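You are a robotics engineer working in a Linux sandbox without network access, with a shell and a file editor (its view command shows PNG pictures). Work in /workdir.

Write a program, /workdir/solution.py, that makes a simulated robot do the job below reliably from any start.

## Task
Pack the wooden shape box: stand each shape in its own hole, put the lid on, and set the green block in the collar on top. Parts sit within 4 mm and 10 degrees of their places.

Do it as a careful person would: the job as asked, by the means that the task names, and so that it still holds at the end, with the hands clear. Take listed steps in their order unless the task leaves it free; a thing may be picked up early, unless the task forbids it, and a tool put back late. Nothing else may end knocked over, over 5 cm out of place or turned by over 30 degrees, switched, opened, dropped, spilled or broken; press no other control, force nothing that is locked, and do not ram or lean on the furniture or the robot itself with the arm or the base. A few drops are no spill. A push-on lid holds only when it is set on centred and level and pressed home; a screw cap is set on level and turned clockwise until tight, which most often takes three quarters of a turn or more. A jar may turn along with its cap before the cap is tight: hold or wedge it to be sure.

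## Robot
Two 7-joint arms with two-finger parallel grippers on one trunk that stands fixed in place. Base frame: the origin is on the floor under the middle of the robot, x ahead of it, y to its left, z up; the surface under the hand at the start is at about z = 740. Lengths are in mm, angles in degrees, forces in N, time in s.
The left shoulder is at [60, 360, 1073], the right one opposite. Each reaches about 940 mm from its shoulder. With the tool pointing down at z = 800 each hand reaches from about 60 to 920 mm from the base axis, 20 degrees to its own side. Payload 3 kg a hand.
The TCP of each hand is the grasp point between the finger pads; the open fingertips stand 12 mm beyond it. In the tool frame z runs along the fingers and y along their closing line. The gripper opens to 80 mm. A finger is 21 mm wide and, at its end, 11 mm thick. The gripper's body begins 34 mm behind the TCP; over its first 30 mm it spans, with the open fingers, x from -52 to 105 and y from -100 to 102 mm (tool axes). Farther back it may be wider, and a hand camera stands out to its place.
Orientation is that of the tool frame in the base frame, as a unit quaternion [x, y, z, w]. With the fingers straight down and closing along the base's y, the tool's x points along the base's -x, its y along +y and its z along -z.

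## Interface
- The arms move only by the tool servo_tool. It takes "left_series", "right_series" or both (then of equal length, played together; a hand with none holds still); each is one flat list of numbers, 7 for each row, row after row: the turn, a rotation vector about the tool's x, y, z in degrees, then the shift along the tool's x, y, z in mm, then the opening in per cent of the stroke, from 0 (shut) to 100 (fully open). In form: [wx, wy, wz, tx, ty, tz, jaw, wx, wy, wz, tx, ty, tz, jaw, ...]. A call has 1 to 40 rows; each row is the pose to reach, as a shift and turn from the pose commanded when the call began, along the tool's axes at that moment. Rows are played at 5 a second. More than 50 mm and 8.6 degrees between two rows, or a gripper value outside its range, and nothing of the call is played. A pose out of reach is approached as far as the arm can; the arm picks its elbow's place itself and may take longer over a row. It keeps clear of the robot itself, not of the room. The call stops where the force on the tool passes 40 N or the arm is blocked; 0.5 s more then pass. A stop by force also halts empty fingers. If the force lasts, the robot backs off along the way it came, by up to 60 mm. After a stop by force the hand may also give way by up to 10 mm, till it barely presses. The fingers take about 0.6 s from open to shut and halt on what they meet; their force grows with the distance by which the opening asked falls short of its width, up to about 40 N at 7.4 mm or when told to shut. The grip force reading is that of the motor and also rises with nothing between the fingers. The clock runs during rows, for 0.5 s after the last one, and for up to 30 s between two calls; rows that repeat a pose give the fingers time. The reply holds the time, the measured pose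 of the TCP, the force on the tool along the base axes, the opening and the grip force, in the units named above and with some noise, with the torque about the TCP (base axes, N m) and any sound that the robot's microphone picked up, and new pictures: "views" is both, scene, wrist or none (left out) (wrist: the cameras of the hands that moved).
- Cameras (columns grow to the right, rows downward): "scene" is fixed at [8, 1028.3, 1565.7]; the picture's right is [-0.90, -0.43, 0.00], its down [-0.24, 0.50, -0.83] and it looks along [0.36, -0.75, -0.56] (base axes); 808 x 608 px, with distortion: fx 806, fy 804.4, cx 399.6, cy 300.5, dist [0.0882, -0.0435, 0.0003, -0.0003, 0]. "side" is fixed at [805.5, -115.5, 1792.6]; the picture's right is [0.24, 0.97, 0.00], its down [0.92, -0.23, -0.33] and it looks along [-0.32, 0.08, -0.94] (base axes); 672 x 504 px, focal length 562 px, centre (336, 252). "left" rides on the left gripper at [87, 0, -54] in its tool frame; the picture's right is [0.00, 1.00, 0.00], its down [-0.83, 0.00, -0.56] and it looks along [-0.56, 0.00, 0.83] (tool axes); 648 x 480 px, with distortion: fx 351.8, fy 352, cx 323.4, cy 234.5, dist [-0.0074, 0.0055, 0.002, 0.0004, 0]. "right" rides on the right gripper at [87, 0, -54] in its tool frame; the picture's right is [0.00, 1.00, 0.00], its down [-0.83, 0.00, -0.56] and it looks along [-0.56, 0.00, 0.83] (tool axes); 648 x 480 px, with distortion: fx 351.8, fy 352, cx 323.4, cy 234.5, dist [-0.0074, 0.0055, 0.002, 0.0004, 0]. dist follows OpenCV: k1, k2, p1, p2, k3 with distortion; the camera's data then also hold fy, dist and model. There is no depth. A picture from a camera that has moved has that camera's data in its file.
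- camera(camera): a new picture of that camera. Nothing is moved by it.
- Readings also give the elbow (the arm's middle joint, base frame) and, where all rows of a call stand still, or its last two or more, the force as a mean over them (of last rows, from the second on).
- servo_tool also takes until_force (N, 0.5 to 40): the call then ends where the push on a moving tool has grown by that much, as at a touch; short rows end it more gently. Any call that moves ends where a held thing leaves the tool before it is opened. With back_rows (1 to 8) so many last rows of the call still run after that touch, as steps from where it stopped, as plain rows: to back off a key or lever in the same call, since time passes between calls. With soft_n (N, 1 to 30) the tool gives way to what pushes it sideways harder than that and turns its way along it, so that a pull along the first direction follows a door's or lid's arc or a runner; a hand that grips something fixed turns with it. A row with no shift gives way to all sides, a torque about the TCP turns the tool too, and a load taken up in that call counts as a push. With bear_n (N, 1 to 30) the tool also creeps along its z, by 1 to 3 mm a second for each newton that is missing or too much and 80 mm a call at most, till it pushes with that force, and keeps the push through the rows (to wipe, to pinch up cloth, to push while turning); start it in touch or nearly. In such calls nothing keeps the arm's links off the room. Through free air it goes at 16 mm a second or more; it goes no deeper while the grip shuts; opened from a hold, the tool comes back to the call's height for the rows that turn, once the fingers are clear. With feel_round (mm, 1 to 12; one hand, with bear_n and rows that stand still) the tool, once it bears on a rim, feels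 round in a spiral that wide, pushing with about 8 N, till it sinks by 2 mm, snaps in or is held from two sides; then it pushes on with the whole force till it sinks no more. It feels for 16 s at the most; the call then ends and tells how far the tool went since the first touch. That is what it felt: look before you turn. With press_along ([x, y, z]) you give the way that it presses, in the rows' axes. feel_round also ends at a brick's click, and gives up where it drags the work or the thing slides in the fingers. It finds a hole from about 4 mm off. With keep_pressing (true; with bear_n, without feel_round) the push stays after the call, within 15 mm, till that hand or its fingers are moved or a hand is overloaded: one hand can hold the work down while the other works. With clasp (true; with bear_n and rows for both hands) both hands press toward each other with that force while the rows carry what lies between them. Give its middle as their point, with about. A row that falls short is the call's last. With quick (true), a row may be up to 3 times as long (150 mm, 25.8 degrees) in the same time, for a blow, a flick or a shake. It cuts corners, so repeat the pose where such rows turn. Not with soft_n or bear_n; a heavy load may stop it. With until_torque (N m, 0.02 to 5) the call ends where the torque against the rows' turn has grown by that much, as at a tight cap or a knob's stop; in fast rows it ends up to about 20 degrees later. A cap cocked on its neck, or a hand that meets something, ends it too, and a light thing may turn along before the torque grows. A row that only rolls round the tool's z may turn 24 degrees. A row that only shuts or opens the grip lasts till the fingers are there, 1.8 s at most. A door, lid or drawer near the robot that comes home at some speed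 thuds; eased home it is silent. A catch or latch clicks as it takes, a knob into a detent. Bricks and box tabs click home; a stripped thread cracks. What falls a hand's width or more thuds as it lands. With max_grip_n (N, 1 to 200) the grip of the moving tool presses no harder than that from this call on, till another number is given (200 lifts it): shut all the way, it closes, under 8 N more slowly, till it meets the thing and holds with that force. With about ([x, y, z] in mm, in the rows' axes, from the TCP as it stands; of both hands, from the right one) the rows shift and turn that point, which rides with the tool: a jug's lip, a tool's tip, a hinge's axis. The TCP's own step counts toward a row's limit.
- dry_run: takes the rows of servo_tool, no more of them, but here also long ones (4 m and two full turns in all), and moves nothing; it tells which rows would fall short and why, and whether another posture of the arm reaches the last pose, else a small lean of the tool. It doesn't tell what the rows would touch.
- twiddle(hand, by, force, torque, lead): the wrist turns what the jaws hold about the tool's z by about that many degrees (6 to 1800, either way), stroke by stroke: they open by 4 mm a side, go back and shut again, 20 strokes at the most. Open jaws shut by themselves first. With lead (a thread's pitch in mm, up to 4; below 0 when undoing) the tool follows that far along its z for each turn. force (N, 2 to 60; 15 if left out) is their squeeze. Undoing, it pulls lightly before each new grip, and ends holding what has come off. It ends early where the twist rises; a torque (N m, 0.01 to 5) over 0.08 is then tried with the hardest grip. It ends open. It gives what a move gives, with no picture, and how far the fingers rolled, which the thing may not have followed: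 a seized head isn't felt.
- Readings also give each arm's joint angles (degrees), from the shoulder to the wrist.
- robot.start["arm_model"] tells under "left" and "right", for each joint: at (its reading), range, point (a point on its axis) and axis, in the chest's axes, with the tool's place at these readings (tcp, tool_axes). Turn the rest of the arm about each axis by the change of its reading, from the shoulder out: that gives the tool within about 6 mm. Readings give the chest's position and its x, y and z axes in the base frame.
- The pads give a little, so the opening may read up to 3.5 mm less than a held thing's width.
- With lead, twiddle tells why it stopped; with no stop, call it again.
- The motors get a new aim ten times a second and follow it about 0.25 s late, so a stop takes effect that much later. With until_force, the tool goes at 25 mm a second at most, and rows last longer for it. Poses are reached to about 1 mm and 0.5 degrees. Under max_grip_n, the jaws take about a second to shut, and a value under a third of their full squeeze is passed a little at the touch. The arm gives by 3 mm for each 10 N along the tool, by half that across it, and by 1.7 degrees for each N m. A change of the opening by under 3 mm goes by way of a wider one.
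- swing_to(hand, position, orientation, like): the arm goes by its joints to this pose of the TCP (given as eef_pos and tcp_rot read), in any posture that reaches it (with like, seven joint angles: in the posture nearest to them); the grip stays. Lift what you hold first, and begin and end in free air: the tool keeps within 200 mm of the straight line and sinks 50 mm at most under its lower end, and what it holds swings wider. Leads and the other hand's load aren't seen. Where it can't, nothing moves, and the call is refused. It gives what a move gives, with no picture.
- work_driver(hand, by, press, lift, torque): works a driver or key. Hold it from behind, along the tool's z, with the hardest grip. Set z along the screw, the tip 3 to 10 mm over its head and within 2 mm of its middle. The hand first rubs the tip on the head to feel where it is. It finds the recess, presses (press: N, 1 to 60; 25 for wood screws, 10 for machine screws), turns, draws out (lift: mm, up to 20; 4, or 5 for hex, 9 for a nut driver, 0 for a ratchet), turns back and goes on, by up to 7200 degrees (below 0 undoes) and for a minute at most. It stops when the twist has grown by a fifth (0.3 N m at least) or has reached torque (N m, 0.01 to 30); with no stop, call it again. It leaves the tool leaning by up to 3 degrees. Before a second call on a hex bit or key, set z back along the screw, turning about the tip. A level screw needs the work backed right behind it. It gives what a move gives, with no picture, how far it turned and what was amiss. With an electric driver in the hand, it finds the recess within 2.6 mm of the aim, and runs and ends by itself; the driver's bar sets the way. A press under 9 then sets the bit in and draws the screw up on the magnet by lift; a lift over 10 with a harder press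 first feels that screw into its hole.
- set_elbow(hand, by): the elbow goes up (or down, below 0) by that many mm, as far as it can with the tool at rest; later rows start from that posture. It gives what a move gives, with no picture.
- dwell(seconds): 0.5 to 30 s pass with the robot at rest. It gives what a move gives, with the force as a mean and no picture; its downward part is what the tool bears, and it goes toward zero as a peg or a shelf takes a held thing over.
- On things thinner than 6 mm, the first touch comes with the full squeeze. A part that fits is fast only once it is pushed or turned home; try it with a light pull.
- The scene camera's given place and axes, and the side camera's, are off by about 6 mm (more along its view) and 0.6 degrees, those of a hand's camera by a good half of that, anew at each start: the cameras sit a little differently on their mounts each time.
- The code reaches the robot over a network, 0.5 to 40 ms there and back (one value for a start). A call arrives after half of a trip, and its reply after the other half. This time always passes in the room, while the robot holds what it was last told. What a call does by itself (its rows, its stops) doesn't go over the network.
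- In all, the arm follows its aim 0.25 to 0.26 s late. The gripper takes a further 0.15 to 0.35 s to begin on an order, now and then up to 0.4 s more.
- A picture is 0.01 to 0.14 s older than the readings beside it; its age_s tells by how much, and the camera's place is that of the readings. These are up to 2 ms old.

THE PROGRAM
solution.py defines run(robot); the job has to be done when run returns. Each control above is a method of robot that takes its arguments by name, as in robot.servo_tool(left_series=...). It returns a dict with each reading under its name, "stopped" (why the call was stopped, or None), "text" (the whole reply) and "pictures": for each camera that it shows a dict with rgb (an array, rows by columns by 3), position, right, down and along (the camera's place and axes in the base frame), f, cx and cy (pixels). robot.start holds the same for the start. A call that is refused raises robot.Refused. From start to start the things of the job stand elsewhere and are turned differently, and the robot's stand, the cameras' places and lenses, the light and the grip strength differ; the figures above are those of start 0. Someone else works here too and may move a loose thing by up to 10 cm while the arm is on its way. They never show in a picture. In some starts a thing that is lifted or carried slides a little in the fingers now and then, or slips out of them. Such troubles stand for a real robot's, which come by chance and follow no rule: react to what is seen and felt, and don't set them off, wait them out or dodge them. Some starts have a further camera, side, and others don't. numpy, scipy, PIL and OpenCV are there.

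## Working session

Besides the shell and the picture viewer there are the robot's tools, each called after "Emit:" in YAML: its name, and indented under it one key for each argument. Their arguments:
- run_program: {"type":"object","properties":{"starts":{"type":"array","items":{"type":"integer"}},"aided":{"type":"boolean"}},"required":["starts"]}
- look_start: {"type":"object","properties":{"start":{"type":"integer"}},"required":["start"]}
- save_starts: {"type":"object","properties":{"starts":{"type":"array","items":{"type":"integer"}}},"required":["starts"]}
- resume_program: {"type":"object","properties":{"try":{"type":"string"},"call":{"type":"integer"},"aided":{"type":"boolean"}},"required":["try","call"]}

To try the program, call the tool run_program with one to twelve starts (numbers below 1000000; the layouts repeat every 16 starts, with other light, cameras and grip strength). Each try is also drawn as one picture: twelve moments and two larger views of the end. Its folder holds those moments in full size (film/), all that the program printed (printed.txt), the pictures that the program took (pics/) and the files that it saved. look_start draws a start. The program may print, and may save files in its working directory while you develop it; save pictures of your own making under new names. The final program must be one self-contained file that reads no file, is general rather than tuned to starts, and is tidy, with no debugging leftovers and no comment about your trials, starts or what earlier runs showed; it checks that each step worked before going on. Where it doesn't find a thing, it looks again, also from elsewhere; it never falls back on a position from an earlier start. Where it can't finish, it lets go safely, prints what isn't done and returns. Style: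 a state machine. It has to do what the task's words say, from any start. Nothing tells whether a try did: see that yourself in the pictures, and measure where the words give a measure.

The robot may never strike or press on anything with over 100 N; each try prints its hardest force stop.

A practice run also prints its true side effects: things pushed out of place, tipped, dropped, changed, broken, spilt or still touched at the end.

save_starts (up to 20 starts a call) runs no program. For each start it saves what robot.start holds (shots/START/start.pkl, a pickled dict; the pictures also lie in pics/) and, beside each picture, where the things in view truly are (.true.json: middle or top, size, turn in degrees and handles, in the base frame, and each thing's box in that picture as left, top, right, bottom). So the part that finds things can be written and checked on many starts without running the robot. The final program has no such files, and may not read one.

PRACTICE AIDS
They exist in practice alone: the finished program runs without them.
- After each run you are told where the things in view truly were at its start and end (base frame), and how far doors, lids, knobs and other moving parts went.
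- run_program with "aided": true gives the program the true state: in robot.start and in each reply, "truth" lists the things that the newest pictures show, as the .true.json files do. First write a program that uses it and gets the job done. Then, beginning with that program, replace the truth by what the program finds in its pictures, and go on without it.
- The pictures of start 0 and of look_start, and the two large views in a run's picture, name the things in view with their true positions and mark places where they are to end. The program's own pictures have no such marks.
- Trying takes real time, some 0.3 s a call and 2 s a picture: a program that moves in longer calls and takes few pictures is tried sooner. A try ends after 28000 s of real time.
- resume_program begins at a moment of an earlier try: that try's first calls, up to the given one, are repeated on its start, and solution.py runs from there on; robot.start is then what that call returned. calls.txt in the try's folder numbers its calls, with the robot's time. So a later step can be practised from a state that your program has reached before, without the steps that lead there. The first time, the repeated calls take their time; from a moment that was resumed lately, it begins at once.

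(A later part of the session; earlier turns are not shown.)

```bash
cd /workdir && cat src/d_finding.py
```

```text
# ---------------------------------------------------------------------------- finding

def turned_by(pose, angles):
    return [frame(turn("z", angle) @ pose[:3, :3], pose[:3, 3]) for angle in angles]


def track(thing, views, pose, radius, others=(), spread=RESTING):
    """Find a thing again near a pose."""
    step = max(1.5, radius / 8)
    swing = np.degrees(step / thing.radius) * np.arange(-3, 4)
    _, pose = scan(thing, views, turned_by(pose, swing), disc(np.zeros(2), radius, step), step, others)[0]
    return fit(thing, views, pose, spread, others)


def find_board(board, views, attitudes, spots, probes, others=(), floor=TABLE, in_sight=0.6):
    """Search spots for a board, of which a view should show so much; probes are points of it that have its colour."""
    anchor = spots.mean(axis=0)
    votes = np.zeros(len(spots))
    for view in views:
        points = apply(frame(attitudes[0]), probes) + at_height(spots, floor)[:, None]
        votes += view.read(view.likeness(board.colour) * view.clear, view.project(points)).mean(axis=1)
    spots = spots[votes > 0.25]
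    if not len(spots):
        return None
    poses = [board.resting(axes, anchor, floor) for axes in attitudes]
    scores = rate(board, views, poses, spots - anchor, 8, most=56)
    matches = []
    while len(matches) < 14 and not any(match.support > 0.8 for match in matches) and scores.max() > 0:
        attitude, index = np.unravel_index(scores.argmax(), scores.shape)
        start = board.resting(attitudes[attitude], spots[index], floor)
        match = track(board, views, start, 10, others, (15, 15, 4, 0.7, 0.7, 15))
        match.support *= min(1, match.in_sight / in_sight)
        matches.append(match)
        scores[:, np.linalg.norm(spots - spots[index], axis=1) < (18 if match.in_sight > in_sight else 100)] = 0
    return max(matches, key=lambda match: match.support * match.points ** 0.3, default=None)


def calibrate(eye, views, box):
    """Correct the camera's mount on views of the box; give the box as that hand sees it."""
    pose = box.pose
    for radius in (14, 4):
        edges = []
        for view in views:
            starts = [start for lift in (-radius, 0, radius) for start in turned_by(raised(pose, lift / 2), (-2, 0, 2))]
            _, start = scan(box, [view], starts, disc(np.zeros(2), radius, 2), 2)[0]
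            match = fit(box, [view], start, (15, 15, 8, 1, 1, 5))
            if match.support > 0.6:
                edges.append(find_edges(view, box, match.pose, 2))
        for noise in (4, 0.6):
            pose = adjust(edges, pose, box.pose, (20, 20, 6, 0.7, 0.7, 5), noise, eye=eye)
        for view in views:
            view.prepare()
    return fit(box, views, pose, STANDING, reaches=(2,))


def best_views(views, spot, others, most):
    """The nearest views that show a spot."""
    probes = spot + np.vstack([np.eye(3), -np.eye(3)]) * 14
    good = [view for view in views if view.shows(probes, others).sum() >= 4]
    return sorted(good, key=lambda view: np.linalg.norm(view.camera[:3, 3] - spot))[:most]


def quality(thing, views, match, others=(), in_sight=0.6, credit=0.0):
    """From 0 to 1, how surely a match is the thing.

    So much of a block's contour should be in sight. With credit, its colour matters less.
    """
    if isinstance(thing, Board):
        return match.support * min(1, match.points / 30)
    fill = filling(thing, views, match.pose, others)
    return match.support * min(1, credit + max(0, fill) / 0.45) * min(1, match.in_sight / in_sight)


def block_spots(block, views, floor, others):
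    """Places where patches of the block's colour could stand on a floor."""
    spots = []
    for view in views:
        for pixel in view.blobs(block.colour, 4):
            spot = view.on_level(pixel, floor + 21)
            if (np.linalg.norm(spot[:2]) < 1100 and view.shows(spot[None], others)[0]
                    and all(np.linalg.norm(spot - known) > 10 for known in spots)):
                spots.append(spot)
    return spots


def find_block(block, views, spots, attitudes, floor, others):
    """The best match of a block resting in one of these attitudes near one of the spots."""
    tries = []
    for spot in spots:
        near = best_views(views, spot, others, 3)
        if near:
            poses = [block.resting(axes, spot, floor) for axes in attitudes]
            tries.append((*scan(block, near, poses, disc(np.zeros(2), 15, 2.5), 2.5, others, 40)[0], near))
    best = (0.0, None)
    for _, pose, near in sorted(tries, key=lambda entry: -entry[0])[:3]:
        match = track(block, near, pose, 3, others)
        score = quality(block, near, match, others)
        if score > best[0]:
            best = (score, match.pose)
    return best


def crossings(block, views, floor):
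    """Places where the sight lines to patches of the block's colour meet, the best seen first."""
    lines = [(view.camera[:3, 3], view.ray(pixel)) for view in views for pixel in view.blobs(block.colour, 5)]
    spots = []
    for (a, u), (b, v) in itertools.combinations(lines, 2):
        if np.linalg.norm(a - b) > 40 and u @ v < 0.985:
            s, t = np.linalg.lstsq(np.column_stack([u, -v]), b - a, rcond=None)[0]
            spot = (a + s * u + b + t * v) / 2
            if np.linalg.norm(a + s * u - spot) < 7 and floor < spot[2] < floor + 125:
                probes = spot + np.vstack([np.eye(3), -np.eye(3)]) * 6
                votes = sum(view.read(view.likeness(block.colour) * view.clear, view.project(probes)).mean()
                            for view in views)
                spots.append((votes, spot))
    distinct = []
    for _, spot in sorted(spots, key=lambda entry: -entry[0]):
        if all(np.linalg.norm(spot - known) > 14 for known in distinct):
            distinct.append(spot)
    return distinct


def find_slanting(lid, views, spot, floor):
    """The best match of the lid near a spot, at any height and slant: first its collar, then the rest."""
    poses = [frame(axes, (*spot[:2], floor + height)) for axes in COLLAR.upright(15) for height in range(0, 81, 8)]
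    collars, best = [], None
    for _, pose in scan(COLLAR, views, poses, disc(np.zeros(2), 170, 3), 3, most=32):
        collar = apply(pose, COLLAR_TOP * UP)
        if len(collars) < 3 and all(np.linalg.norm(collar - known) > 20 for known in collars):
            collars.append(collar)
    slants = [turn("z", bearing) @ turn("y", slant) @ turn("z", -bearing) for slant in range(0, 31, 5)
              for bearing in np.linspace(0, 360, 1 + slant, endpoint=False)]
    for collar in collars:
        poses = [frame(slant @ axes, collar - COLLAR_TOP * slant[:, 2]) for slant in slants for axes in lid.upright(4)]
        for _, pose in scan(lid, views, poses, np.zeros((1, 2)), 8, most=60)[:5]:
            match = fit(lid, views, pose, FREE, reaches=(12, 8, 6, 4, 2.5, 2))
            if best is None or match.support > best.support:
                best = match
        if best.support > 0.7:
            break
    return best


def any_attitude(block):
    """Attitudes spread over all the ways in which a block can lie."""
    slants = np.arange(0, 91 if block.flip is not None else 181, 22.5)
    spins = np.arange(0, 360 / block.symmetry, 15)
    return [turn("z", bearing) @ turn("y", slant) @ turn("z", spin) for slant in slants
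            for bearing in np.linspace(0, 360, 1 + round(17 * np.sin(np.radians(slant))), endpoint=False)
            for spin in spins]


def find_tumbled(block, views, spots, others):
    """The best match of a block in any attitude near one of the spots, from several views."""
    best = (0.0, None)
    for spot in spots:
        near = best_views(views, spot, (), 3)
        if len(near) < 2 or best[0] > 0.75:
            continue
        poses = [frame(axes, spot) for axes in any_attitude(block)]
        for _, pose in scan(block, near, poses, disc(np.zeros(2), 6, 3), 6, most=36)[:12]:
            match = fit(block, near, pose, FREE, others, reaches=(10, 8, 6, 4, 2.5, 2))
            score = quality(block, near, match, others, 0.45)
            if score > best[0]:
                best = (score, match.pose)
    return best


def find_hold(thing, view, hold, others, trusted):
    """Where a thing sits in the tool's frame, given where it was thought to sit, and how surely."""
    axes, start = view.tool[:3, :3], view.tool @ hold
    loose = (10, 3, 10, 3, 10, 6)

    def attempt(pose, spread):
        match = fit(thing, [view], pose, spread, others, (12, 8, 5, 3, 2), axes)
        return quality(thing, [view], match, others, 0.35, 0.7), match.pose

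    score, pose = attempt(start, loose)
    if score < 0.7:
        spins = (-30, -15, 0, 15, 30) if isinstance(thing, Block) else (0,)
        poses = [view.tool @ nudged(hold @ frame(turn("z", spin)), np.array([0, 0, sink, 0, pitch, 0]))
                 for sink in range(-6, 16, 3) for pitch in range(-30, 31, 6) for spin in spins]
        ranked = scan(thing, [view], poses, np.outer(np.arange(-12, 13, 2), axes[:2, 0]), 2.5, most=50)
        score, pose = max([(score, pose)] + [attempt(found, loose) for _, found in ranked[:4]], key=lambda t: t[0])
    if trusted and isinstance(thing, Block):
        slid = axes[:, 2] @ (pose - start)[:3, 3], tilt(inverse(start) @ pose)
        if abs(slid[0]) < 2 and slid[1] < 4.5:
            spin = turn("z", heading((inverse(start) @ pose)[:, 0]))
            start = frame(start[:3, :3] @ spin, pose[:3, 3] - slid[0] * axes[:, 2])
            pose = fit(thing, [view], start, (3, 3, 0.1, 0.2, 0.2, 2), others, (4, 2.5, 2), axes).pose
    return score, inverse(view.tool) @ pose
```

Emit:
run_program:
  starts: [50,55,56,57,60,61,62]

```text
start 50: the program ran to its end; ended at 476 s after 191 calls; force stops 0; side effects: none; picture: runs/011_start50/film.png
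truly, at the start (base frame, mm): square shape middle [508.0, -149.0, 760.0], turned 94.0 degrees; oval shape middle [397.0, 170.0, 760.0], turned 146.0 degrees; hexagon shape middle [730.0, -139.0, 760.0], turned 6.0 degrees; rectangle shape middle [753.0, 115.0, 760.0], turned -112.0 degrees; diamond shape middle [653.0, -78.0, 760.0], turned -41.0 degrees; star shape middle [436.0, 4.0, 760.0], turned -99.0 degrees; parallelogram shape middle [540.0, -64.0, 760.0], turned -151.0 degrees; clover shape middle [331.0, -148.0, 760.0], turned -75.0 degrees; shape box lid middle [589.0, 473.0, 772.0], turned 61.0 degrees; top block middle [674.0, 8.0, 760.0], turned -74.0 degrees; battery pack middle [710.0, -330.0, 749.0], turned -84.0 degrees; tennis ball middle [830.0, -305.0, 777.0], turned 81.0 degrees; shape box middle [595.0, 175.0, 764.0], turned -90.0 degrees; rumble motor middle [695.0, -405.0, 751.0], turned -90.0 degrees; odds dish middle [830.0, -305.0, 753.0], turned 81.0 degrees; brass thumb nut middle [750.0, -405.0, 748.0], turned -90.0 degrees
truly, at the end (base frame, mm): square shape middle [530.0, 239.0, 790.0], turned -70.0 degrees; oval shape middle [531.0, 174.0, 790.0], turned 179.0 degrees; hexagon shape middle [532.0, 111.0, 790.0], turned 150.0 degrees; rectangle shape middle [594.0, 238.0, 790.0], turned -90.0 degrees; diamond shape middle [596.0, 111.0, 790.0], turned 179.0 degrees; star shape middle [660.0, 240.0, 790.0], turned -90.0 degrees; parallelogram shape middle [659.0, 175.0, 790.0], turned 92.0 degrees; clover shape middle [659.0, 111.0, 790.0], turned -135.0 degrees; shape box lid middle [596.0, 175.0, 802.0], turned 0.0 degrees; top block middle [596.0, 174.0, 840.0], turned 179.0 degrees; face plate middle [565.0, -415.0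, 748.0], turned -89.0 degrees; rumble motor middle [695.0, -460.0, 751.0], turned -90.0 degrees; console case middle [598.0, -715.0, 761.0], turned -90.0 degrees; joystick module middle [700.0, -520.0, 758.0], turned -78.0 degrees; rumble motor middle [695.0, -405.0, 751.0], turned -90.0 degrees
The box is packed.

start 55: the program ran to its end; ended at 462 s after 181 calls; force stops 0; side effects: none; picture: runs/011_start55/film.png
truly, at the start (base frame, mm): square shape middle [658.0, -276.0, 760.0], turned -101.0 degrees; oval shape middle [529.0, -71.0, 760.0], turned -77.0 degrees; hexagon shape middle [427.0, -118.0, 760.0], turned -144.0 degrees; rectangle shape middle [779.0, -127.0, 760.0], turned -147.0 degrees; diamond shape middle [408.0, 49.0, 760.0], turned 55.0 degrees; star shape middle [702.0, -191.0, 760.0], turned 69.0 degrees; parallelogram shape middle [620.0, -140.0, 760.0], turned -62.0 degrees; clover shape middle [635.0, -61.0, 760.0], turned 61.0 degrees; shape box lid middle [556.0, 389.0, 772.0], turned 70.0 degrees; top block middle [493.0, -265.0, 760.0], turned 122.0 degrees; shape box middle [595.0, 125.0, 764.0], turned -90.0 degrees; shape set leaflet middle [885.0, 212.0, 873.0], turned -94.0 degrees; battery pack middle [710.0, -380.0, 749.0], turned -84.0 degrees; face plate middle [565.0, -465.0, 748.0], turned -89.0 degrees
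truly, at the end (base frame, mm): square shape middle [532.0, 187.0, 790.0], turned 111.0 degrees; oval shape middle [532.0, 124.0, 790.0], turned 179.0 degrees; hexagon shape middle [531.0, 59.0, 790.0], turned -90.0 degrees; rectangle shape middle [596.0, 187.0, 790.0], turned -90.0 degrees; diamond shape middle [594.0, 60.0, 790.0], turned -2.0 degrees; star shape middle [657.0, 186.0, 790.0], turned 127.0 degrees; parallelogram shape middle [659.0, 124.0, 790.0], turned -89.0 degrees; clover shape middle [659.0, 61.0, 790.0], turned 45.0 degrees; shape box lid middle [595.0, 123.0, 802.0], turned 0.0 degrees; top block middle [596.0, 122.0, 840.0], turned -179.0 degrees; face plate middle [565.0, -465.0, 748.0], turned -89.0 degrees; rumble motor middle [695.0, -455.0, 751.0], turned -90.0 degrees; rumble motor middle [695.0, -510.0, 751.0], turned -90.0 degrees; joystick module middle [700.0, -570.0, 758.0], turned -78.0 degrees; battery pack middle [710.0, -380.0, 749.0], turned -84.0 degrees
The box is packed.

start 56: the program ran to its end; ended at 456 s after 181 calls; force stops 0; side effects: none; picture: runs/011_start56/film.png
truly, at the start (base frame, mm): square shape middle [451.0, -259.0, 760.0], turned -101.0 degrees; oval shape middle [398.0, 108.0, 760.0], turned 70.0 degrees; hexagon shape middle [653.0, -120.0, 760.0], turned 120.0 degrees; rectangle shape middle [669.0, -269.0, 760.0], turned -176.0 degrees; diamond shape middle [616.0, -282.0, 760.0], turned 94.0 degrees; star shape middle [736.0, -230.0, 760.0], turned 148.0 degrees; parallelogram shape middle [500.0, -265.0, 760.0], turned 91.0 degrees; clover shape middle [540.0, -94.0, 760.0], turned -34.0 degrees; shape box lid middle [464.0, 361.0, 772.0], turned -146.0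 degrees; top block middle [623.0, -194.0, 760.0], turned -129.0 degrees; shape box middle [595.0, 75.0, 764.0], turned -90.0 degrees; face plate middle [565.0, -515.0, 748.0], turned -89.0 degrees; battery pack middle [710.0, -430.0, 749.0], turned -84.0 degrees; rumble motor middle [695.0, -505.0, 751.0], turned -90.0 degrees
truly, at the end (base frame, mm): square shape middle [530.0, 139.0, 790.0], turned -159.0 degrees; oval shape middle [531.0, 76.0, 790.0], turned 0.0 degrees; hexagon shape middle [532.0, 10.0, 790.0], turned -150.0 degrees; rectangle shape middle [595.0, 139.0, 790.0], turned -90.0 degrees; diamond shape middle [596.0, 11.0, 790.0], turned -179.0 degrees; star shape middle [657.0, 139.0, 790.0], turned 126.0 degrees; parallelogram shape middle [660.0, 76.0, 790.0], turned -91.0 degrees; clover shape middle [660.0, 11.0, 790.0], turned -44.0 degrees; shape box lid middle [596.0, 74.0, 802.0], turned -180.0 degrees; top block middle [597.0, 75.0, 840.0], turned -45.0 degrees; face plate middle [565.0, -515.0, 748.0], turned -89.0 degrees; rumble motor middle [695.0, -505.0, 751.0], turned -90.0 degrees; rumble motor middle [695.0, -560.0, 751.0], turned -90.0 degrees; battery pack middle [710.0, -430.0, 749.0], turned -84.0 degrees; folded orange shorts middle [444.0, 811.0, 762.0], turned -89.0 degrees; joystick module middle [700.0, -620.0, 758.0], turned -78.0 degrees
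The box is packed.

start 57: the program ran to its end; ended at 381 s after 138 calls; force stops 0; side effects: none; picture: runs/011_start57/film.png
truly, at the start (base frame, mm): square shape middle [486.0, -222.0, 760.0], turned -174.0 degrees; oval shape middle [449.0, -35.0, 760.0], turned -83.0 degrees; hexagon shape middle [631.0, -246.0, 760.0], turned -148.0 degrees; rectangle shape middle [695.0, -36.0, 760.0], turned -130.0 degrees; diamond shape middle [610.0, -173.0, 760.0], turned 102.0 degrees; star shape middle [769.0, -195.0, 760.0], turned 82.0 degrees; parallelogram shape middle [409.0, -102.0, 760.0], turned 150.0 degrees; clover shape middle [599.0, -71.0, 760.0], turned 133.0 degrees; shape box lid middle [468.0, 401.0, 772.0], turned -118.0 degrees; top block middle [305.0, -21.0, 760.0], turned -159.0 degrees; shape box middle [595.0, 125.0, 764.0], turned -90.0 degrees; shape set leaflet middle [913.0, 184.0, 873.0], turned -91.0 degrees; battery pack middle [710.0, -380.0, 749.0], turned -84.0 degrees; face plate middle [565.0, -465.0, 748.0], turned -89.0 degrees; rumble motor middle [695.0, -455.0, 751.0], turned -90.0 degrees; tennis ball middle [826.0, -345.0, 777.0], turned 52.0 degrees
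truly, at the end (base frame, mm): square shape middle [530.0, 190.0, 790.0], turned -159.0 degrees; oval shape middle [531.0, 126.0, 790.0], turned 179.0 degrees; hexagon shape middle [531.0, 61.0, 790.0], turned -90.0 degrees; rectangle shape middle [595.0, 190.0, 790.0], turned -90.0 degrees; diamond shape middle [595.0, 62.0, 790.0], turned 179.0 degrees; star shape middle [769.0, -195.0, 760.0], turned 82.0 degrees; parallelogram shape middle [658.0, 125.0, 790.0], turned -91.0 degrees; clover shape middle [660.0, 62.0, 790.0], turned 44.0 degrees; shape box lid middle [468.0, 401.0, 772.0], turned -118.0 degrees; top block middle [305.0, -21.0, 760.0], turned -159.0 degrees; face plate middle [565.0, -465.0, 748.0], turned -89.0 degrees; rumble motor middle [695.0, -455.0, 751.0], turned -90.0 degrees; rumble motor middle [695.0, -510.0, 751.0], turned -90.0 degrees; joystick module middle [700.0, -570.0, 758.0], turned -78.0 degrees; battery pack middle [710.0, -380.0, 749.0], turned -84.0 degrees
Not done: star, lid, green block not in place.

start 60: the program ran to its end; ended at 475 s after 185 calls; force stops 0; side effects: none; picture: runs/011_start60/film.png
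truly, at the start (base frame, mm): square shape middle [622.0, -131.0, 760.0], turned 148.0 degrees; oval shape middle [388.0, -273.0, 760.0], turned 33.0 degrees; hexagon shape middle [685.0, -392.0, 760.0], turned 116.0 degrees; rectangle shape middle [534.0, -216.0, 760.0], turned -96.0 degrees; diamond shape middle [614.0, -203.0, 760.0], turned 71.0 degrees; star shape middle [617.0, -274.0, 760.0], turned -27.0 degrees; parallelogram shape middle [735.0, -144.0, 760.0], turned -70.0 degrees; clover shape middle [566.0, -128.0, 760.0], turned -5.0 degrees; shape box lid middle [577.0, 341.0, 772.0], turned 70.0 degrees; top block middle [692.0, -293.0, 760.0], turned -147.0 degrees; shape box middle [595.0, 25.0, 764.0], turned -90.0 degrees; shape set leaflet middle [902.0, 156.0, 873.0], turned -90.0 degrees; face plate middle [565.0, -565.0, 748.0], turned -89.0 degrees; battery pack middle [710.0, -480.0, 749.0], turned -84.0 degrees
truly, at the end (base frame, mm): square shape middle [531.0, 88.0, 790.0], turned 110.0 degrees; hexagon shape middle [531.0, -39.0, 790.0], turned 150.0 degrees; rectangle shape middle [595.0, 90.0, 790.0], turned -90.0 degrees; diamond shape middle [596.0, -39.0, 790.0], turned -1.0 degrees; star shape middle [661.0, 91.0, 790.0], turned -19.0 degrees; parallelogram shape middle [660.0, 24.0, 790.0], turned 89.0 degrees; clover shape middle [658.0, -39.0, 790.0], turned -136.0 degrees; shape box lid middle [594.0, 24.0, 802.0], turned 0.0 degrees; top block middle [594.0, 24.0, 840.0], turned -135.0 degrees; face plate middle [565.0, -565.0, 748.0], turned -89.0 degrees; folded orange shorts middle [444.0, 761.0, 762.0], turned -89.0 degrees; folded orange shorts middle [449.0, 770.0, 747.0], turned -91.0 degrees; rumble motor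 middle [695.0, -555.0, 751.0], turned -90.0 degrees; battery pack middle [710.0, -480.0, 749.0], turned -84.0 degrees; rumble motor middle [695.0, -610.0, 751.0], turned -90.0 degrees
The box is packed.

start 61: the program ran to its end; ended at 450 s after 180 calls; force stops 0; side effects: none; picture: runs/011_start61/film.png
truly, at the start (base frame, mm): square shape middle [802.0, 257.0, 760.0], turned -68.0 degrees; oval shape middle [795.0, 184.0, 760.0], turned 126.0 degrees; hexagon shape middle [709.0, -191.0, 760.0], turned -100.0 degrees; rectangle shape middle [593.0, 71.0, 760.0], turned 155.0 degrees; diamond shape middle [428.0, 35.0, 760.0], turned -76.0 degrees; star shape middle [540.0, -48.0, 760.0], turned -157.0 degrees; parallelogram shape middle [473.0, -103.0, 760.0], turned -36.0 degrees; clover shape middle [668.0, 25.0, 760.0], turned -141.0 degrees; shape box lid middle [673.0, 542.0, 772.0], turned 90.0 degrees; top block middle [579.0, -136.0, 760.0], turned 58.0 degrees; shape box middle [645.0, 225.0, 764.0], turned -90.0 degrees; face plate middle [615.0, -365.0, 748.0], turned -89.0 degrees; battery pack middle [760.0, -280.0, 749.0], turned -84.0 degrees; rumble motor middle [745.0, -355.0, 751.0], turned -90.0 degrees
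truly, at the end (base frame, mm): square shape middle [582.0, 288.0, 790.0], turned -160.0 degrees; oval shape middle [582.0, 224.0, 790.0], turned -1.0 degrees; hexagon shape middle [580.0, 160.0, 790.0], turned -90.0 degrees; rectangle shape middle [645.0, 289.0, 790.0], turned 90.0 degrees; diamond shape middle [646.0, 161.0, 790.0], turned 2.0 degrees; star shape middle [712.0, 289.0, 790.0], turned -90.0 degrees; parallelogram shape middle [709.0, 224.0, 790.0], turned -88.0 degrees; clover shape middle [710.0, 161.0, 790.0], turned -135.0 degrees; shape box lid middle [646.0, 225.0, 802.0], turned 90.0 degrees; top block middle [645.0, 225.0, 840.0], turned 44.0 degrees; face plate middle [615.0, -365.0, 748.0], turned -89.0 degrees; console case middle [648.0, -665.0, 761.0], turned -90.0 degrees
The box is packed.

start 62: the program ran to its end; ended at 484 s after 189 calls; force stops 0; side effects: none; picture: runs/011_start62/film.png
truly, at the start (base frame, mm): square shape middle [688.0, 26.0, 760.0], turned -142.0 degrees; oval shape middle [531.0, -89.0, 760.0], turned 77.0 degrees; hexagon shape middle [446.0, -57.0, 760.0], turned -112.0 degrees; rectangle shape middle [664.0, -228.0, 760.0], turned -109.0 degrees; diamond shape middle [420.0, 51.0, 760.0], turned 69.0 degrees; star shape middle [484.0, 29.0, 760.0], turned -92.0 degrees; parallelogram shape middle [751.0, -14.0, 760.0], turned 62.0 degrees; clover shape middle [659.0, -86.0, 760.0], turned -115.0 degrees; shape box lid middle [407.0, 467.0, 772.0], turned 124.0 degrees; top block middle [755.0, -122.0, 760.0], turned -23.0 degrees; shape box middle [595.0, 175.0, 764.0], turned -90.0 degrees; battery pack middle [710.0, -330.0, 749.0], turned -84.0 degrees
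truly, at the end (base frame, mm): square shape middle [531.0, 238.0, 790.0], turned 110.0 degrees; oval shape middle [531.0, 176.0, 790.0], turned 180.0 degrees; hexagon shape middle [531.0, 111.0, 790.0], turned -149.0 degrees; rectangle shape middle [596.0, 240.0, 790.0], turned -90.0 degrees; diamond shape middle [594.0, 111.0, 790.0], turned 0.0 degrees; star shape middle [658.0, 237.0, 790.0], turned 126.0 degrees; parallelogram shape middle [659.0, 175.0, 790.0], turned 90.0 degrees; clover shape middle [659.0, 111.0, 790.0], turned -44.0 degrees; shape box lid middle [596.0, 175.0, 802.0], turned 90.0 degrees; top block middle [595.0, 175.0, 840.0], turned 90.0 degrees; face plate middle [565.0, -415.0, 748.0], turned -89.0 degrees; rumble motor middle [695.0, -460.0, 751.0], turned -90.0 degrees; console case middle [598.0, -715.0, 761.0], turned -90.0 degrees; joystick module middle [700.0, -520.0, 758.0], turned -78.0 degrees; rumble motor middle [695.0, -405.0, 751.0], turned -90.0 degrees
The box is packed.
```

```bash
cd /workdir && grep -E 'map' runs/011_start57/trace.txt; tail -30 runs/011_start57/trace.txt; echo; grep -A26 'LOOK oval' runs/011_start60/trace.txt | cut -c1-170; grep seated runs/011_start60/trace.txt | tail -12
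```

```text
  map star None
  map parallelogram [408.0, -102.0, 759.0, 148.0, 0.0]
  map clover [598.0, -70.0, 759.0, 88.0, 0.0]
  map rectangle [694.0, -36.0, 759.0, 50.0, 0.0]
  map diamond [610.0, -172.0, 759.0, 11.0, 0.0]
  map square [485.0, -222.0, 759.0, 6.0, 0.0]
  map oval [447.0, -35.0, 759.0, 10.0, 0.0]
  map hexagon [631.0, -245.0, 759.0, 34.0, 0.0]
  map lid [468.0, 401.0, 739.0, 62.0, 0.0]
  map green block [305.0, -21.0, 759.0, 21.0, 0.0]
  map box [595.0, 125.0, 739.0, -90.0, 0.0]
  map leaflet [818.0, 185.0, 744.0, -2.0, 90.0]
  map ball in its dish [820.0, -326.0, 739.0, 0.0, 0.0]
CHOOSE oval 108s 325MB
  plan hexagon right packs 2.68 pick [631.0, -245.0, 774.0, 91.0, -0.0, -0.0] put [531.0, 61.0, 804.0, 30.0, -0.0, 0.0] w 33.18 46.18
LOOK hexagon 108s 325MB
  #125 r 348.6 [632.6, -245.8, 858.1] w 48.1 F [-0.1, 0.3, -0.5] views=wrist 
  thing True q 0.82 sup 0.82 n 60 [631.2, -245.99, 759.45, 32.29, 0.0]
  plan hexagon right packs 0.09 pick [631.0, -246.0, 774.0, 92.0, -0.0, -0.0] put [531.0, 61.0, 804.0, 30.0, -0.0, 0.0] w 33.18 46.18
GRASP hexagon 109s 325MB
  #126 r 350.7 [629.9, -244.0, 804.6] w 45.9 F [0.9, 0.9, 0.4] views=wrist 
  #127 r 353.9 [632.1, -247.2, 774.1] w 45.9 F [0.6, -0.8, -0.3] until_force=6 
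  #128 r 355.4 [632.1, -247.2, 773.9] w 32.2 F [0.3, -0.8, -0.4] 
  #129 r 357.8 [632.6, -247.2, 858.9] w 32.2 F [-0.5, 0.1, -0.1] views=wrist 
  hold 0.94 moved [-0.6, 0.1, 0.0, -0.0, 0.0, -0.0]
CARRY hexagon 109s 325MB
  #131 r 362.3 [530.2, 59.2, 864.1] w 32.2 F [-0.2, -1.0, 0.4] views=wrist 
  hold 1.0 moved [0.0, -0.0, -0.1, 0.0, -0.0, -0.1]
  holder True [594.91, 124.93, 739.2, -90.16, 0.13]
INSERT hexagon 110s 325MB
  #132 r 364.6 [533.9, 60.5, 828.5] w 32.2 F [-0.2, -1.0, -1.3] views=wrist 
  hold 0.97 moved [-0.3, 0.1, 0.1, -0.0, -0.0, 0.1]
  holder True [595.03, 124.91, 739.04, -90.12, 0.12]
  #133 r 368.0 [532.5, 60.2, 803.8] w 32.2 F [-0.2, 1.1, 0.0] until_force=5 stopped in row 10 (right hand): the force on the tool changed by as much as was asked; the commanded pose now 
RELEASE hexagon 111s 325MB
  #134 r 369.3 [532.5, 60.2, 803.8] w 40.6 F [0.3, 1.3, -0.6] 
  #135 r 370.9 [532.7, 60.2, 827.8] w 40.6 F [-0.1, -0.1, 0.1] 
  #136 r 372.4 [532.0, 59.3, 884.0] w 79.4 F [-0.9, 0.6, 0.0] views=wrist 
  holder True [594.71, 124.93, 738.79, -90.11, 0.19]
  seated hexagon True q 0.92 sup 0.92 n 36 [-0.5, -0.5, -0.8, -2.2, 0.3]
CHOOSE hexagon 111s 325MB
FINISH hexagon 113s 325MB
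  #138 r 381.5 [381.9, -478.9, 1030.6] w 79.4 F [0.0, -0.6, -0.1] 

LOOK oval 101s 318MB
  #119 r 324.6 [379.7, -481.8, 1028.9] w 79.9 F [1.2, 0.1, 0.1] 
  #121 l 331.5 [388.6, -275.6, 858.7] w 47.9 F [0.2, -0.4, 0.3] views=wrist 
  thing True q 0.91 sup 0.91 n 64 [388.08, -273.19, 759.76, 122.4, 0.0]
  plan oval left packs 0.19 pick [388.0, -273.0, 775.0, -58.0, 0.0, 0.0] put [532.0, 25.0, 805.0, -90.0, 0.0, 0.0] w 31.3 44.3
GRASP oval 101s 318MB
  #122 l 333.4 [388.5, -273.1, 805.6] w 44.0 F [1.4, 0.2, 0.1] views=wrist 
  #123 l 336.6 [388.0, -273.2, 774.4] w 44.0 F [0.7, 0.3, 0.0] until_force=6 
  #124 l 338.0 [388.0, -273.3, 774.4] w 29.6 F [0.4, 0.5, -0.2] 
  #125 l 340.3 [387.5, -273.5, 859.7] w 29.6 F [0.1, -0.6, -0.3] views=wrist 
  hold 0.98 moved [0.3, 0.1, -0.1, 0.1, -0.1, 0.6]
CARRY oval 102s 318MB
  #127 l 345.1 [532.2, 24.1, 863.8] w 29.6 F [-0.7, 0.4, 0.0] views=wrist 
  hold 0.95 moved [0.0, 0.0, 0.0, -0.0, -0.0, -0.4]
  holder True [595.22, 24.81, 739.52, -89.96, 0.11]
INSERT oval 102s 318MB
  #128 l 347.4 [530.6, 25.5, 830.2] w 29.6 F [-0.2, -0.3, -0.3] views=wrist 
  hold 0.88 moved [0.1, 0.1, -0.0, -0.0, -0.0, 0.1]
  holder True [595.18, 25.05, 739.49, -89.97, 0.17]
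  #129 l 350.6 [530.7, 24.5, 804.6] w 29.6 F [-0.1, 0.2, 1.6] until_force=5 stopped in row 11 (left hand): the force on the tool changed by as much as was asked; the comm
RELEASE oval 103s 318MB
  #130 l 352.1 [530.7, 24.5, 804.6] w 37.5 F [-0.5, 0.6, 0.0] 
  #131 l 353.7 [531.5, 23.7, 828.2] w 37.5 F [0.5, 0.6, 0.5] 
  #132 l 355.2 [531.8, 23.8, 884.3] w 80.1 F [-0.4, 0.6, 0.5] views=wrist 
  holder True [595.05, 25.18, 739.61, -89.96, 0.08]
  seated oval True q 0.97 sup 0.97 n 36 [0.3, 0.1, 0.3, 0.5, 0.9]
CHOOSE oval 103s 318MB
  seated star True q 0.85 sup 0.85 n 73 [0.0, 1.2, -0.1, -0.9, 0.6]
  seated parallelogram True q 0.84 sup 0.84 n 64 [0.8, 0.9, 0.7, -0.8, 1.4]
  seated clover True q 0.82 sup 0.82 n 89 [0.3, -0.9, 0.2, -0.7, 0.2]
  seated rectangle True q 0.84 sup 0.84 n 79 [-0.7, 0.2, 0.3, -0.0, 0.7]
  seated diamond True q 0.91 sup 0.91 n 64 [0.6, 0.7, -0.4, -1.6, 0.8]
  seated square True q 0.80 sup 0.80 n 82 [1.3, 0.2, 1.0, 0.6, 1.1]
  seated oval True q 0.93 sup 0.93 n 75 [0.4, -0.4, 0.0, -1.3, 0.2]
  seated hexagon True q 0.90 sup 0.90 n 60 [-0.2, -0.4, -0.1, 0.2, 0.4]
  seated lid True q 0.95 sup 0.95 n 190 [0.0, 0.3, 0.2, -0.2, 0.1]
  seated green block True q 0.88 sup 0.88 n 41 [0.5, -0.5, 0.6, 0.9, 0.4]
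  seated lid True q 0.84 sup 0.84 n 193 [0.9, -0.6, 1.1, 0.2, 0.4]
  seated green block True q 0.78 sup 0.78 n 41 [0.2, 0.0, 0.2, -0.3, 0.3]
```

View /workdir/runs/011_start57/film.png

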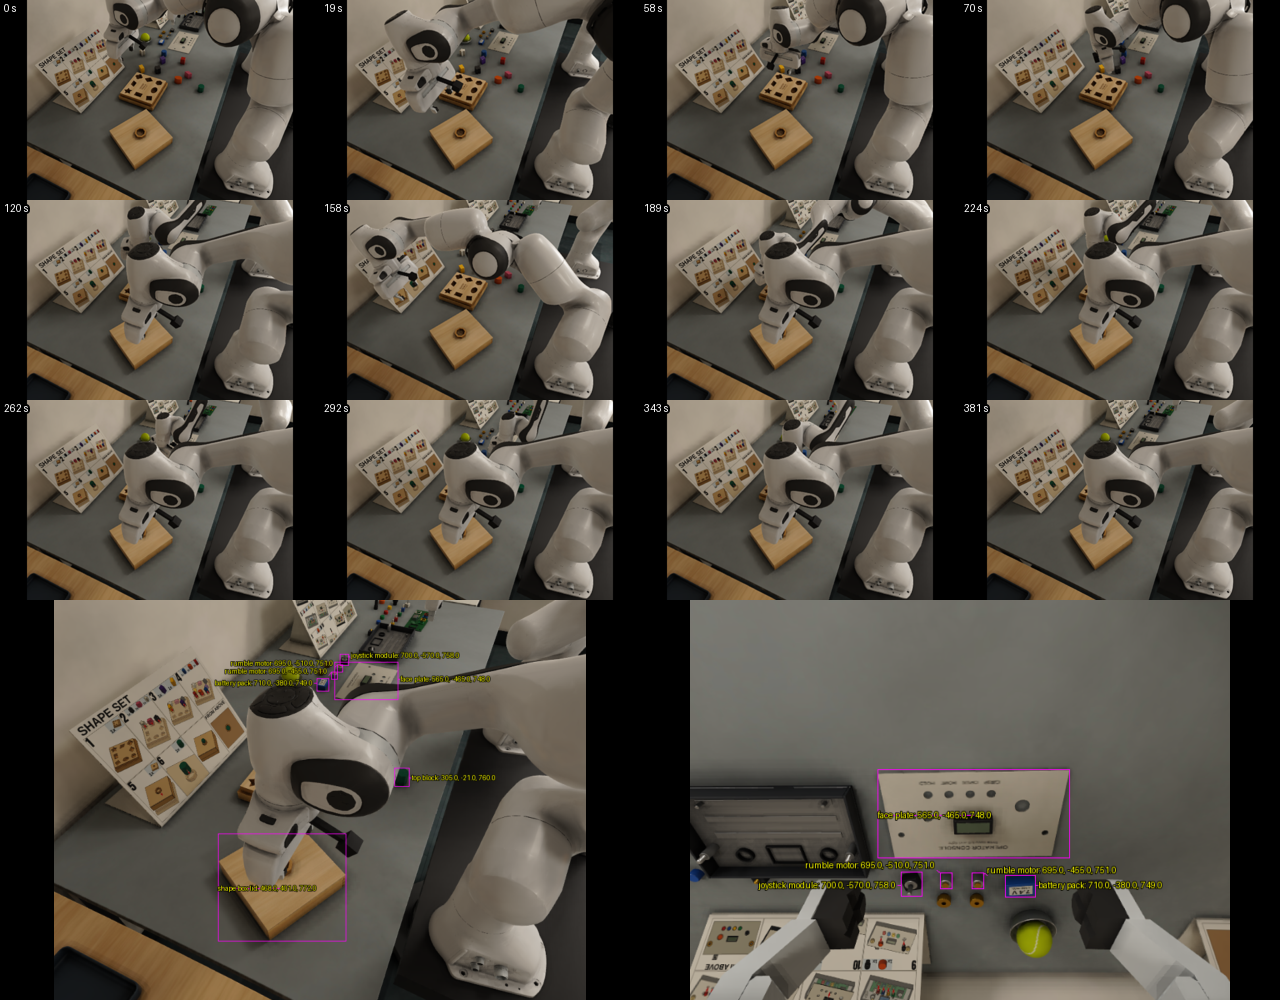

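```bash
cd /workdir && sed -n '24,75p' runs/011_start57/trace.txt | cut -c1-150 | grep -v '  map'; cat offl.py pic.py; grep -n "star" runs/011_start57/trace.txt | head
```

```text
CHOOSE  67s 325MB
SEARCH star 67s 325MB
  #36 r 125.6 [379.3, -480.3, 1029.3] w 80.1 F [-0.2, -0.6, 0.1] 
  #38 l 129.9 [807.9, 412.1, 932.2] w 80.2 F [-0.7, 0.0, 0.0] views=wrist 
  #40 l 134.8 [810.7, 341.9, 931.0] w 80.2 F [0.3, 0.2, 0.3] views=wrist 
  #42 l 138.7 [727.2, 375.1, 937.5] w 80.2 F [0.4, 0.6, -0.2] views=wrist 
  holder True [593.3, 126.03, 739.68, -90.33, 0.07]
  seated star False q 0.14 sup 0.27 n 15 [0.0, -2.6, 0.0, -9.5, 0.3]
  tumbled 4 0.72 [837.88, 371.63, 748.77, -74.48, 51.73]
CHOOSE star 86s 325MB
  plan parallelogram right packs 3.05 pick [408.0, -102.0, 774.0, 35.0, -0.0, 0.0] put [657.0, 126.0, 805.0, 156.0, 0.0, -0.0] w 29.33 42.33
LOOK parallelogram 87s 325MB
  #44 l 161.4 [382.6, 481.8, 1029.6] w 80.2 F [-1.2, -0.3, -0.9] 
  #46 r 166.4 [406.6, -102.9, 860.2] w 48.0 F [-0.4, 0.1, 0.2] views=wrist 
  thing True q 0.98 sup 0.98 n 60 [408.77, -102.15, 759.46, 149.35, 0.0]
  plan parallelogram right packs 0.06 pick [409.0, -102.0, 774.0, 36.0, 0.0, 0.0] put [657.0, 126.0, 805.0, 156.0, 0.0, -0.0] w 29.33 42.33
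GRASP parallelogram 88s 325MB
  #47 r 169.8 [409.5, -101.8, 803.1] w 41.9 F [0.1, 0.3, -0.2] views=wrist 
  #48 r 172.8 [408.9, -101.1, 774.8] w 41.9 F [0.5, 0.0, -0.6] until_force=6 
  #49 r 174.3 [409.0, -101.1, 774.9] w 28.6 F [0.9, -1.1, 2.5] 
  #50 r 176.7 [410.0, -101.5, 860.3] w 28.6 F [0.3, -0.5, -0.7] views=wrist 
  hold 0.97 moved [-0.2, 0.4, -0.0, -0.1, 0.0, -0.2]
CARRY parallelogram 89s 325MB
  #52 r 182.8 [657.3, 125.5, 864.9] w 28.6 F [0.0, 0.0, 0.3] views=wrist 
  hold 0.94 moved [-0.1, -0.1, 0.0, -0.0, -0.0, 0.1]
  holder True [594.66, 125.21, 739.4, -90.05, 0.08]
INSERT parallelogram 90s 325MB
  #53 r 185.0 [658.8, 125.0, 829.2] w 28.6 F [-0.3, -0.1, -0.2] views=wrist 
  hold 1.0 moved [0.1, 0.2, 0.0, -0.1, 0.0, -1.3]
  holder True [594.66, 125.14, 739.57, -90.05, 0.11]
  #54 r 188.5 [658.3, 125.2, 805.0] w 28.6 F [1.1, 1.0, 1.5] until_force=5 stopped in row 11 (right hand): the force on the tool changed by as much as
RELEASE parallelogram 90s 325MB
  #55 r 190.1 [658.3, 125.2, 805.0] w 36.6 F [-0.1, -0.9, -0.4] 
  #56 r 191.6 [658.5, 125.3, 828.6] w 36.6 F [0.4, 0.3, -0.1] 
  #57 r 193.2 [657.9, 124.6, 884.3] w 80.3 F [-0.2, -0.5, -0.1] views=wrist 
  holder True [594.63, 125.1, 739.4, -90.05, 0.1]
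  seated parallelogram True q 0.82 sup 0.82 n 40 [0.8, 0.9, 1.7, -1.0, 0.6]
CHOOSE parallelogram 91s 325MB
  plan clover right packs 1.73 pick [598.0, -70.0, 775.0, 133.0, -0.0, -0.0] put [659.0, 61.0, 805.0, 45.0, 0.0, 0.0] w 36.09 49.09
LOOK clover 91s 325MB
import pickle,json,re,sys,time,numpy as np,cv2
from PIL import Image
import core as K, pic
from logs import draw,crop
np.set_printoptions(precision=2,suppress=True,linewidth=200)
def six(p): return None if p is None else np.r_[p[:3,3],K.heading(p[:,0]),K.tilt(p)]
class R:
    def __init__(s,start): s.start=start
def setup(run):
    n=run.split('start')[-1]
    import os
    if os.path.exists(run+'/rec.pkl'): st=pickle.load(open(run+'/rec.pkl','rb'))[0][2]
    else: st=pickle.load(open(f'shots/{n}/start.pkl','rb'))
    job=K.Job(R(st)); fs=pic.files(run); V={}
    for l in open(run+'/trace.txt'):
        m=re.match(r'\s*#(\d+) (.) \S+ (\[.*?\]) w (\S+)',l)
        if m and int(m.group(1)) in fs:
            f=fs[int(m.group(1))]; p=json.load(open(f[:-4]+'.json')); p['rgb']=np.array(Image.open(f))[...,:3]
            arm=job.arms['left' if m.group(2)=='l' else 'right']
            V[int(m.group(1))]=v=K.View(arm.eye,p,eval(m.group(3)),float(m.group(4))); v.arm=arm
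    L=list(V.values())
    for a in job.arms.values(): a.eye.balance([v for v in L[:5] if v.arm is a])
    job.overview=L[:13]
    return job,V
def calib(job,V):
    job.find_box(job.overview[:5]); job.find_leaflet(job.overview[:5]); hs=[]
    for vs in (job.overview[5:9],job.overview[9:13]):
        m=K.calibrate(vs[0].eye,vs,job.box); job.place(job.box,m.pose); hs.append(m.pose[2,3])
    job.planner.floor=np.mean(hs)
    for v in V.values(): v.prepare()
"""pic.py RUN call [call...]: montage of the wrist pictures of these calls -> v/a.png"""
import sys,re,glob,numpy as np
from PIL import Image
def files(run):
    fs=sorted(f for f in glob.glob(run+'/pics/*.png') if not f.split('/')[-1].startswith('000'))
    calls=[int(re.match(r'\s*#(\d+)',l).group(1)) for l in open(run+'/trace.txt') if 'views=wrist' in l]
    return dict(zip(calls,fs))
if __name__=='__main__':
    m=files(sys.argv[1]); ims=[np.array(Image.open(m[int(c)]))[...,:3] for c in sys.argv[2:]]
    n=min(len(ims),2 if len(ims)<=4 else 3)
    while len(ims)%n: ims.append(0*ims[0])
    Image.fromarray(np.vstack([np.hstack(ims[i:i+n]) for i in range(0,len(ims),n)])).save('v/a.png')
23:  map star None
37:SEARCH star 67s 325MB
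43:  seated star False q 0.14 sup 0.27 n 15 [0.0, -2.6, 0.0, -9.5, 0.3]
45:CHOOSE star 86s 325MB
```

```bash
cd /workdir && sed -i 's/L\[:5\]/L[:6]/; s/L\[:13\]/L[:14]/; s/overview\[:5\]/overview[:6]/g; s/overview\[5:9\],job.overview\[9:13\]/overview[6:10],job.overview[10:14]/' offl.py && grep wrist runs/011_start57/trace.txt | head -6 | cut -c1-60 && python3 pic.py runs/011_start57 4 6 8 38 40 42
```

```text
  #4 r 6.5 [457.6, -220.2, 1026.4] w 80.1 F [0.0, 0.0, 0.6] 
  #6 r 9.1 [653.8, -200.1, 1040.9] w 80.1 F [-0.6, -0.4, 0.0
  #8 r 11.8 [672.3, -1.9, 1041.0] w 80.1 F [-0.8, 0.2, 0.3] 
  #12 l 18.9 [497.2, 441.5, 1053.2] w 80.2 F [-0.1, 0.0, 0.0
  #14 l 21.9 [655.4, 229.3, 1038.2] w 80.2 F [-0.1, -0.3, 0.
  #16 l 24.8 [457.0, 151.1, 1029.8] w 80.2 F [0.6, -0.7, -0.
```

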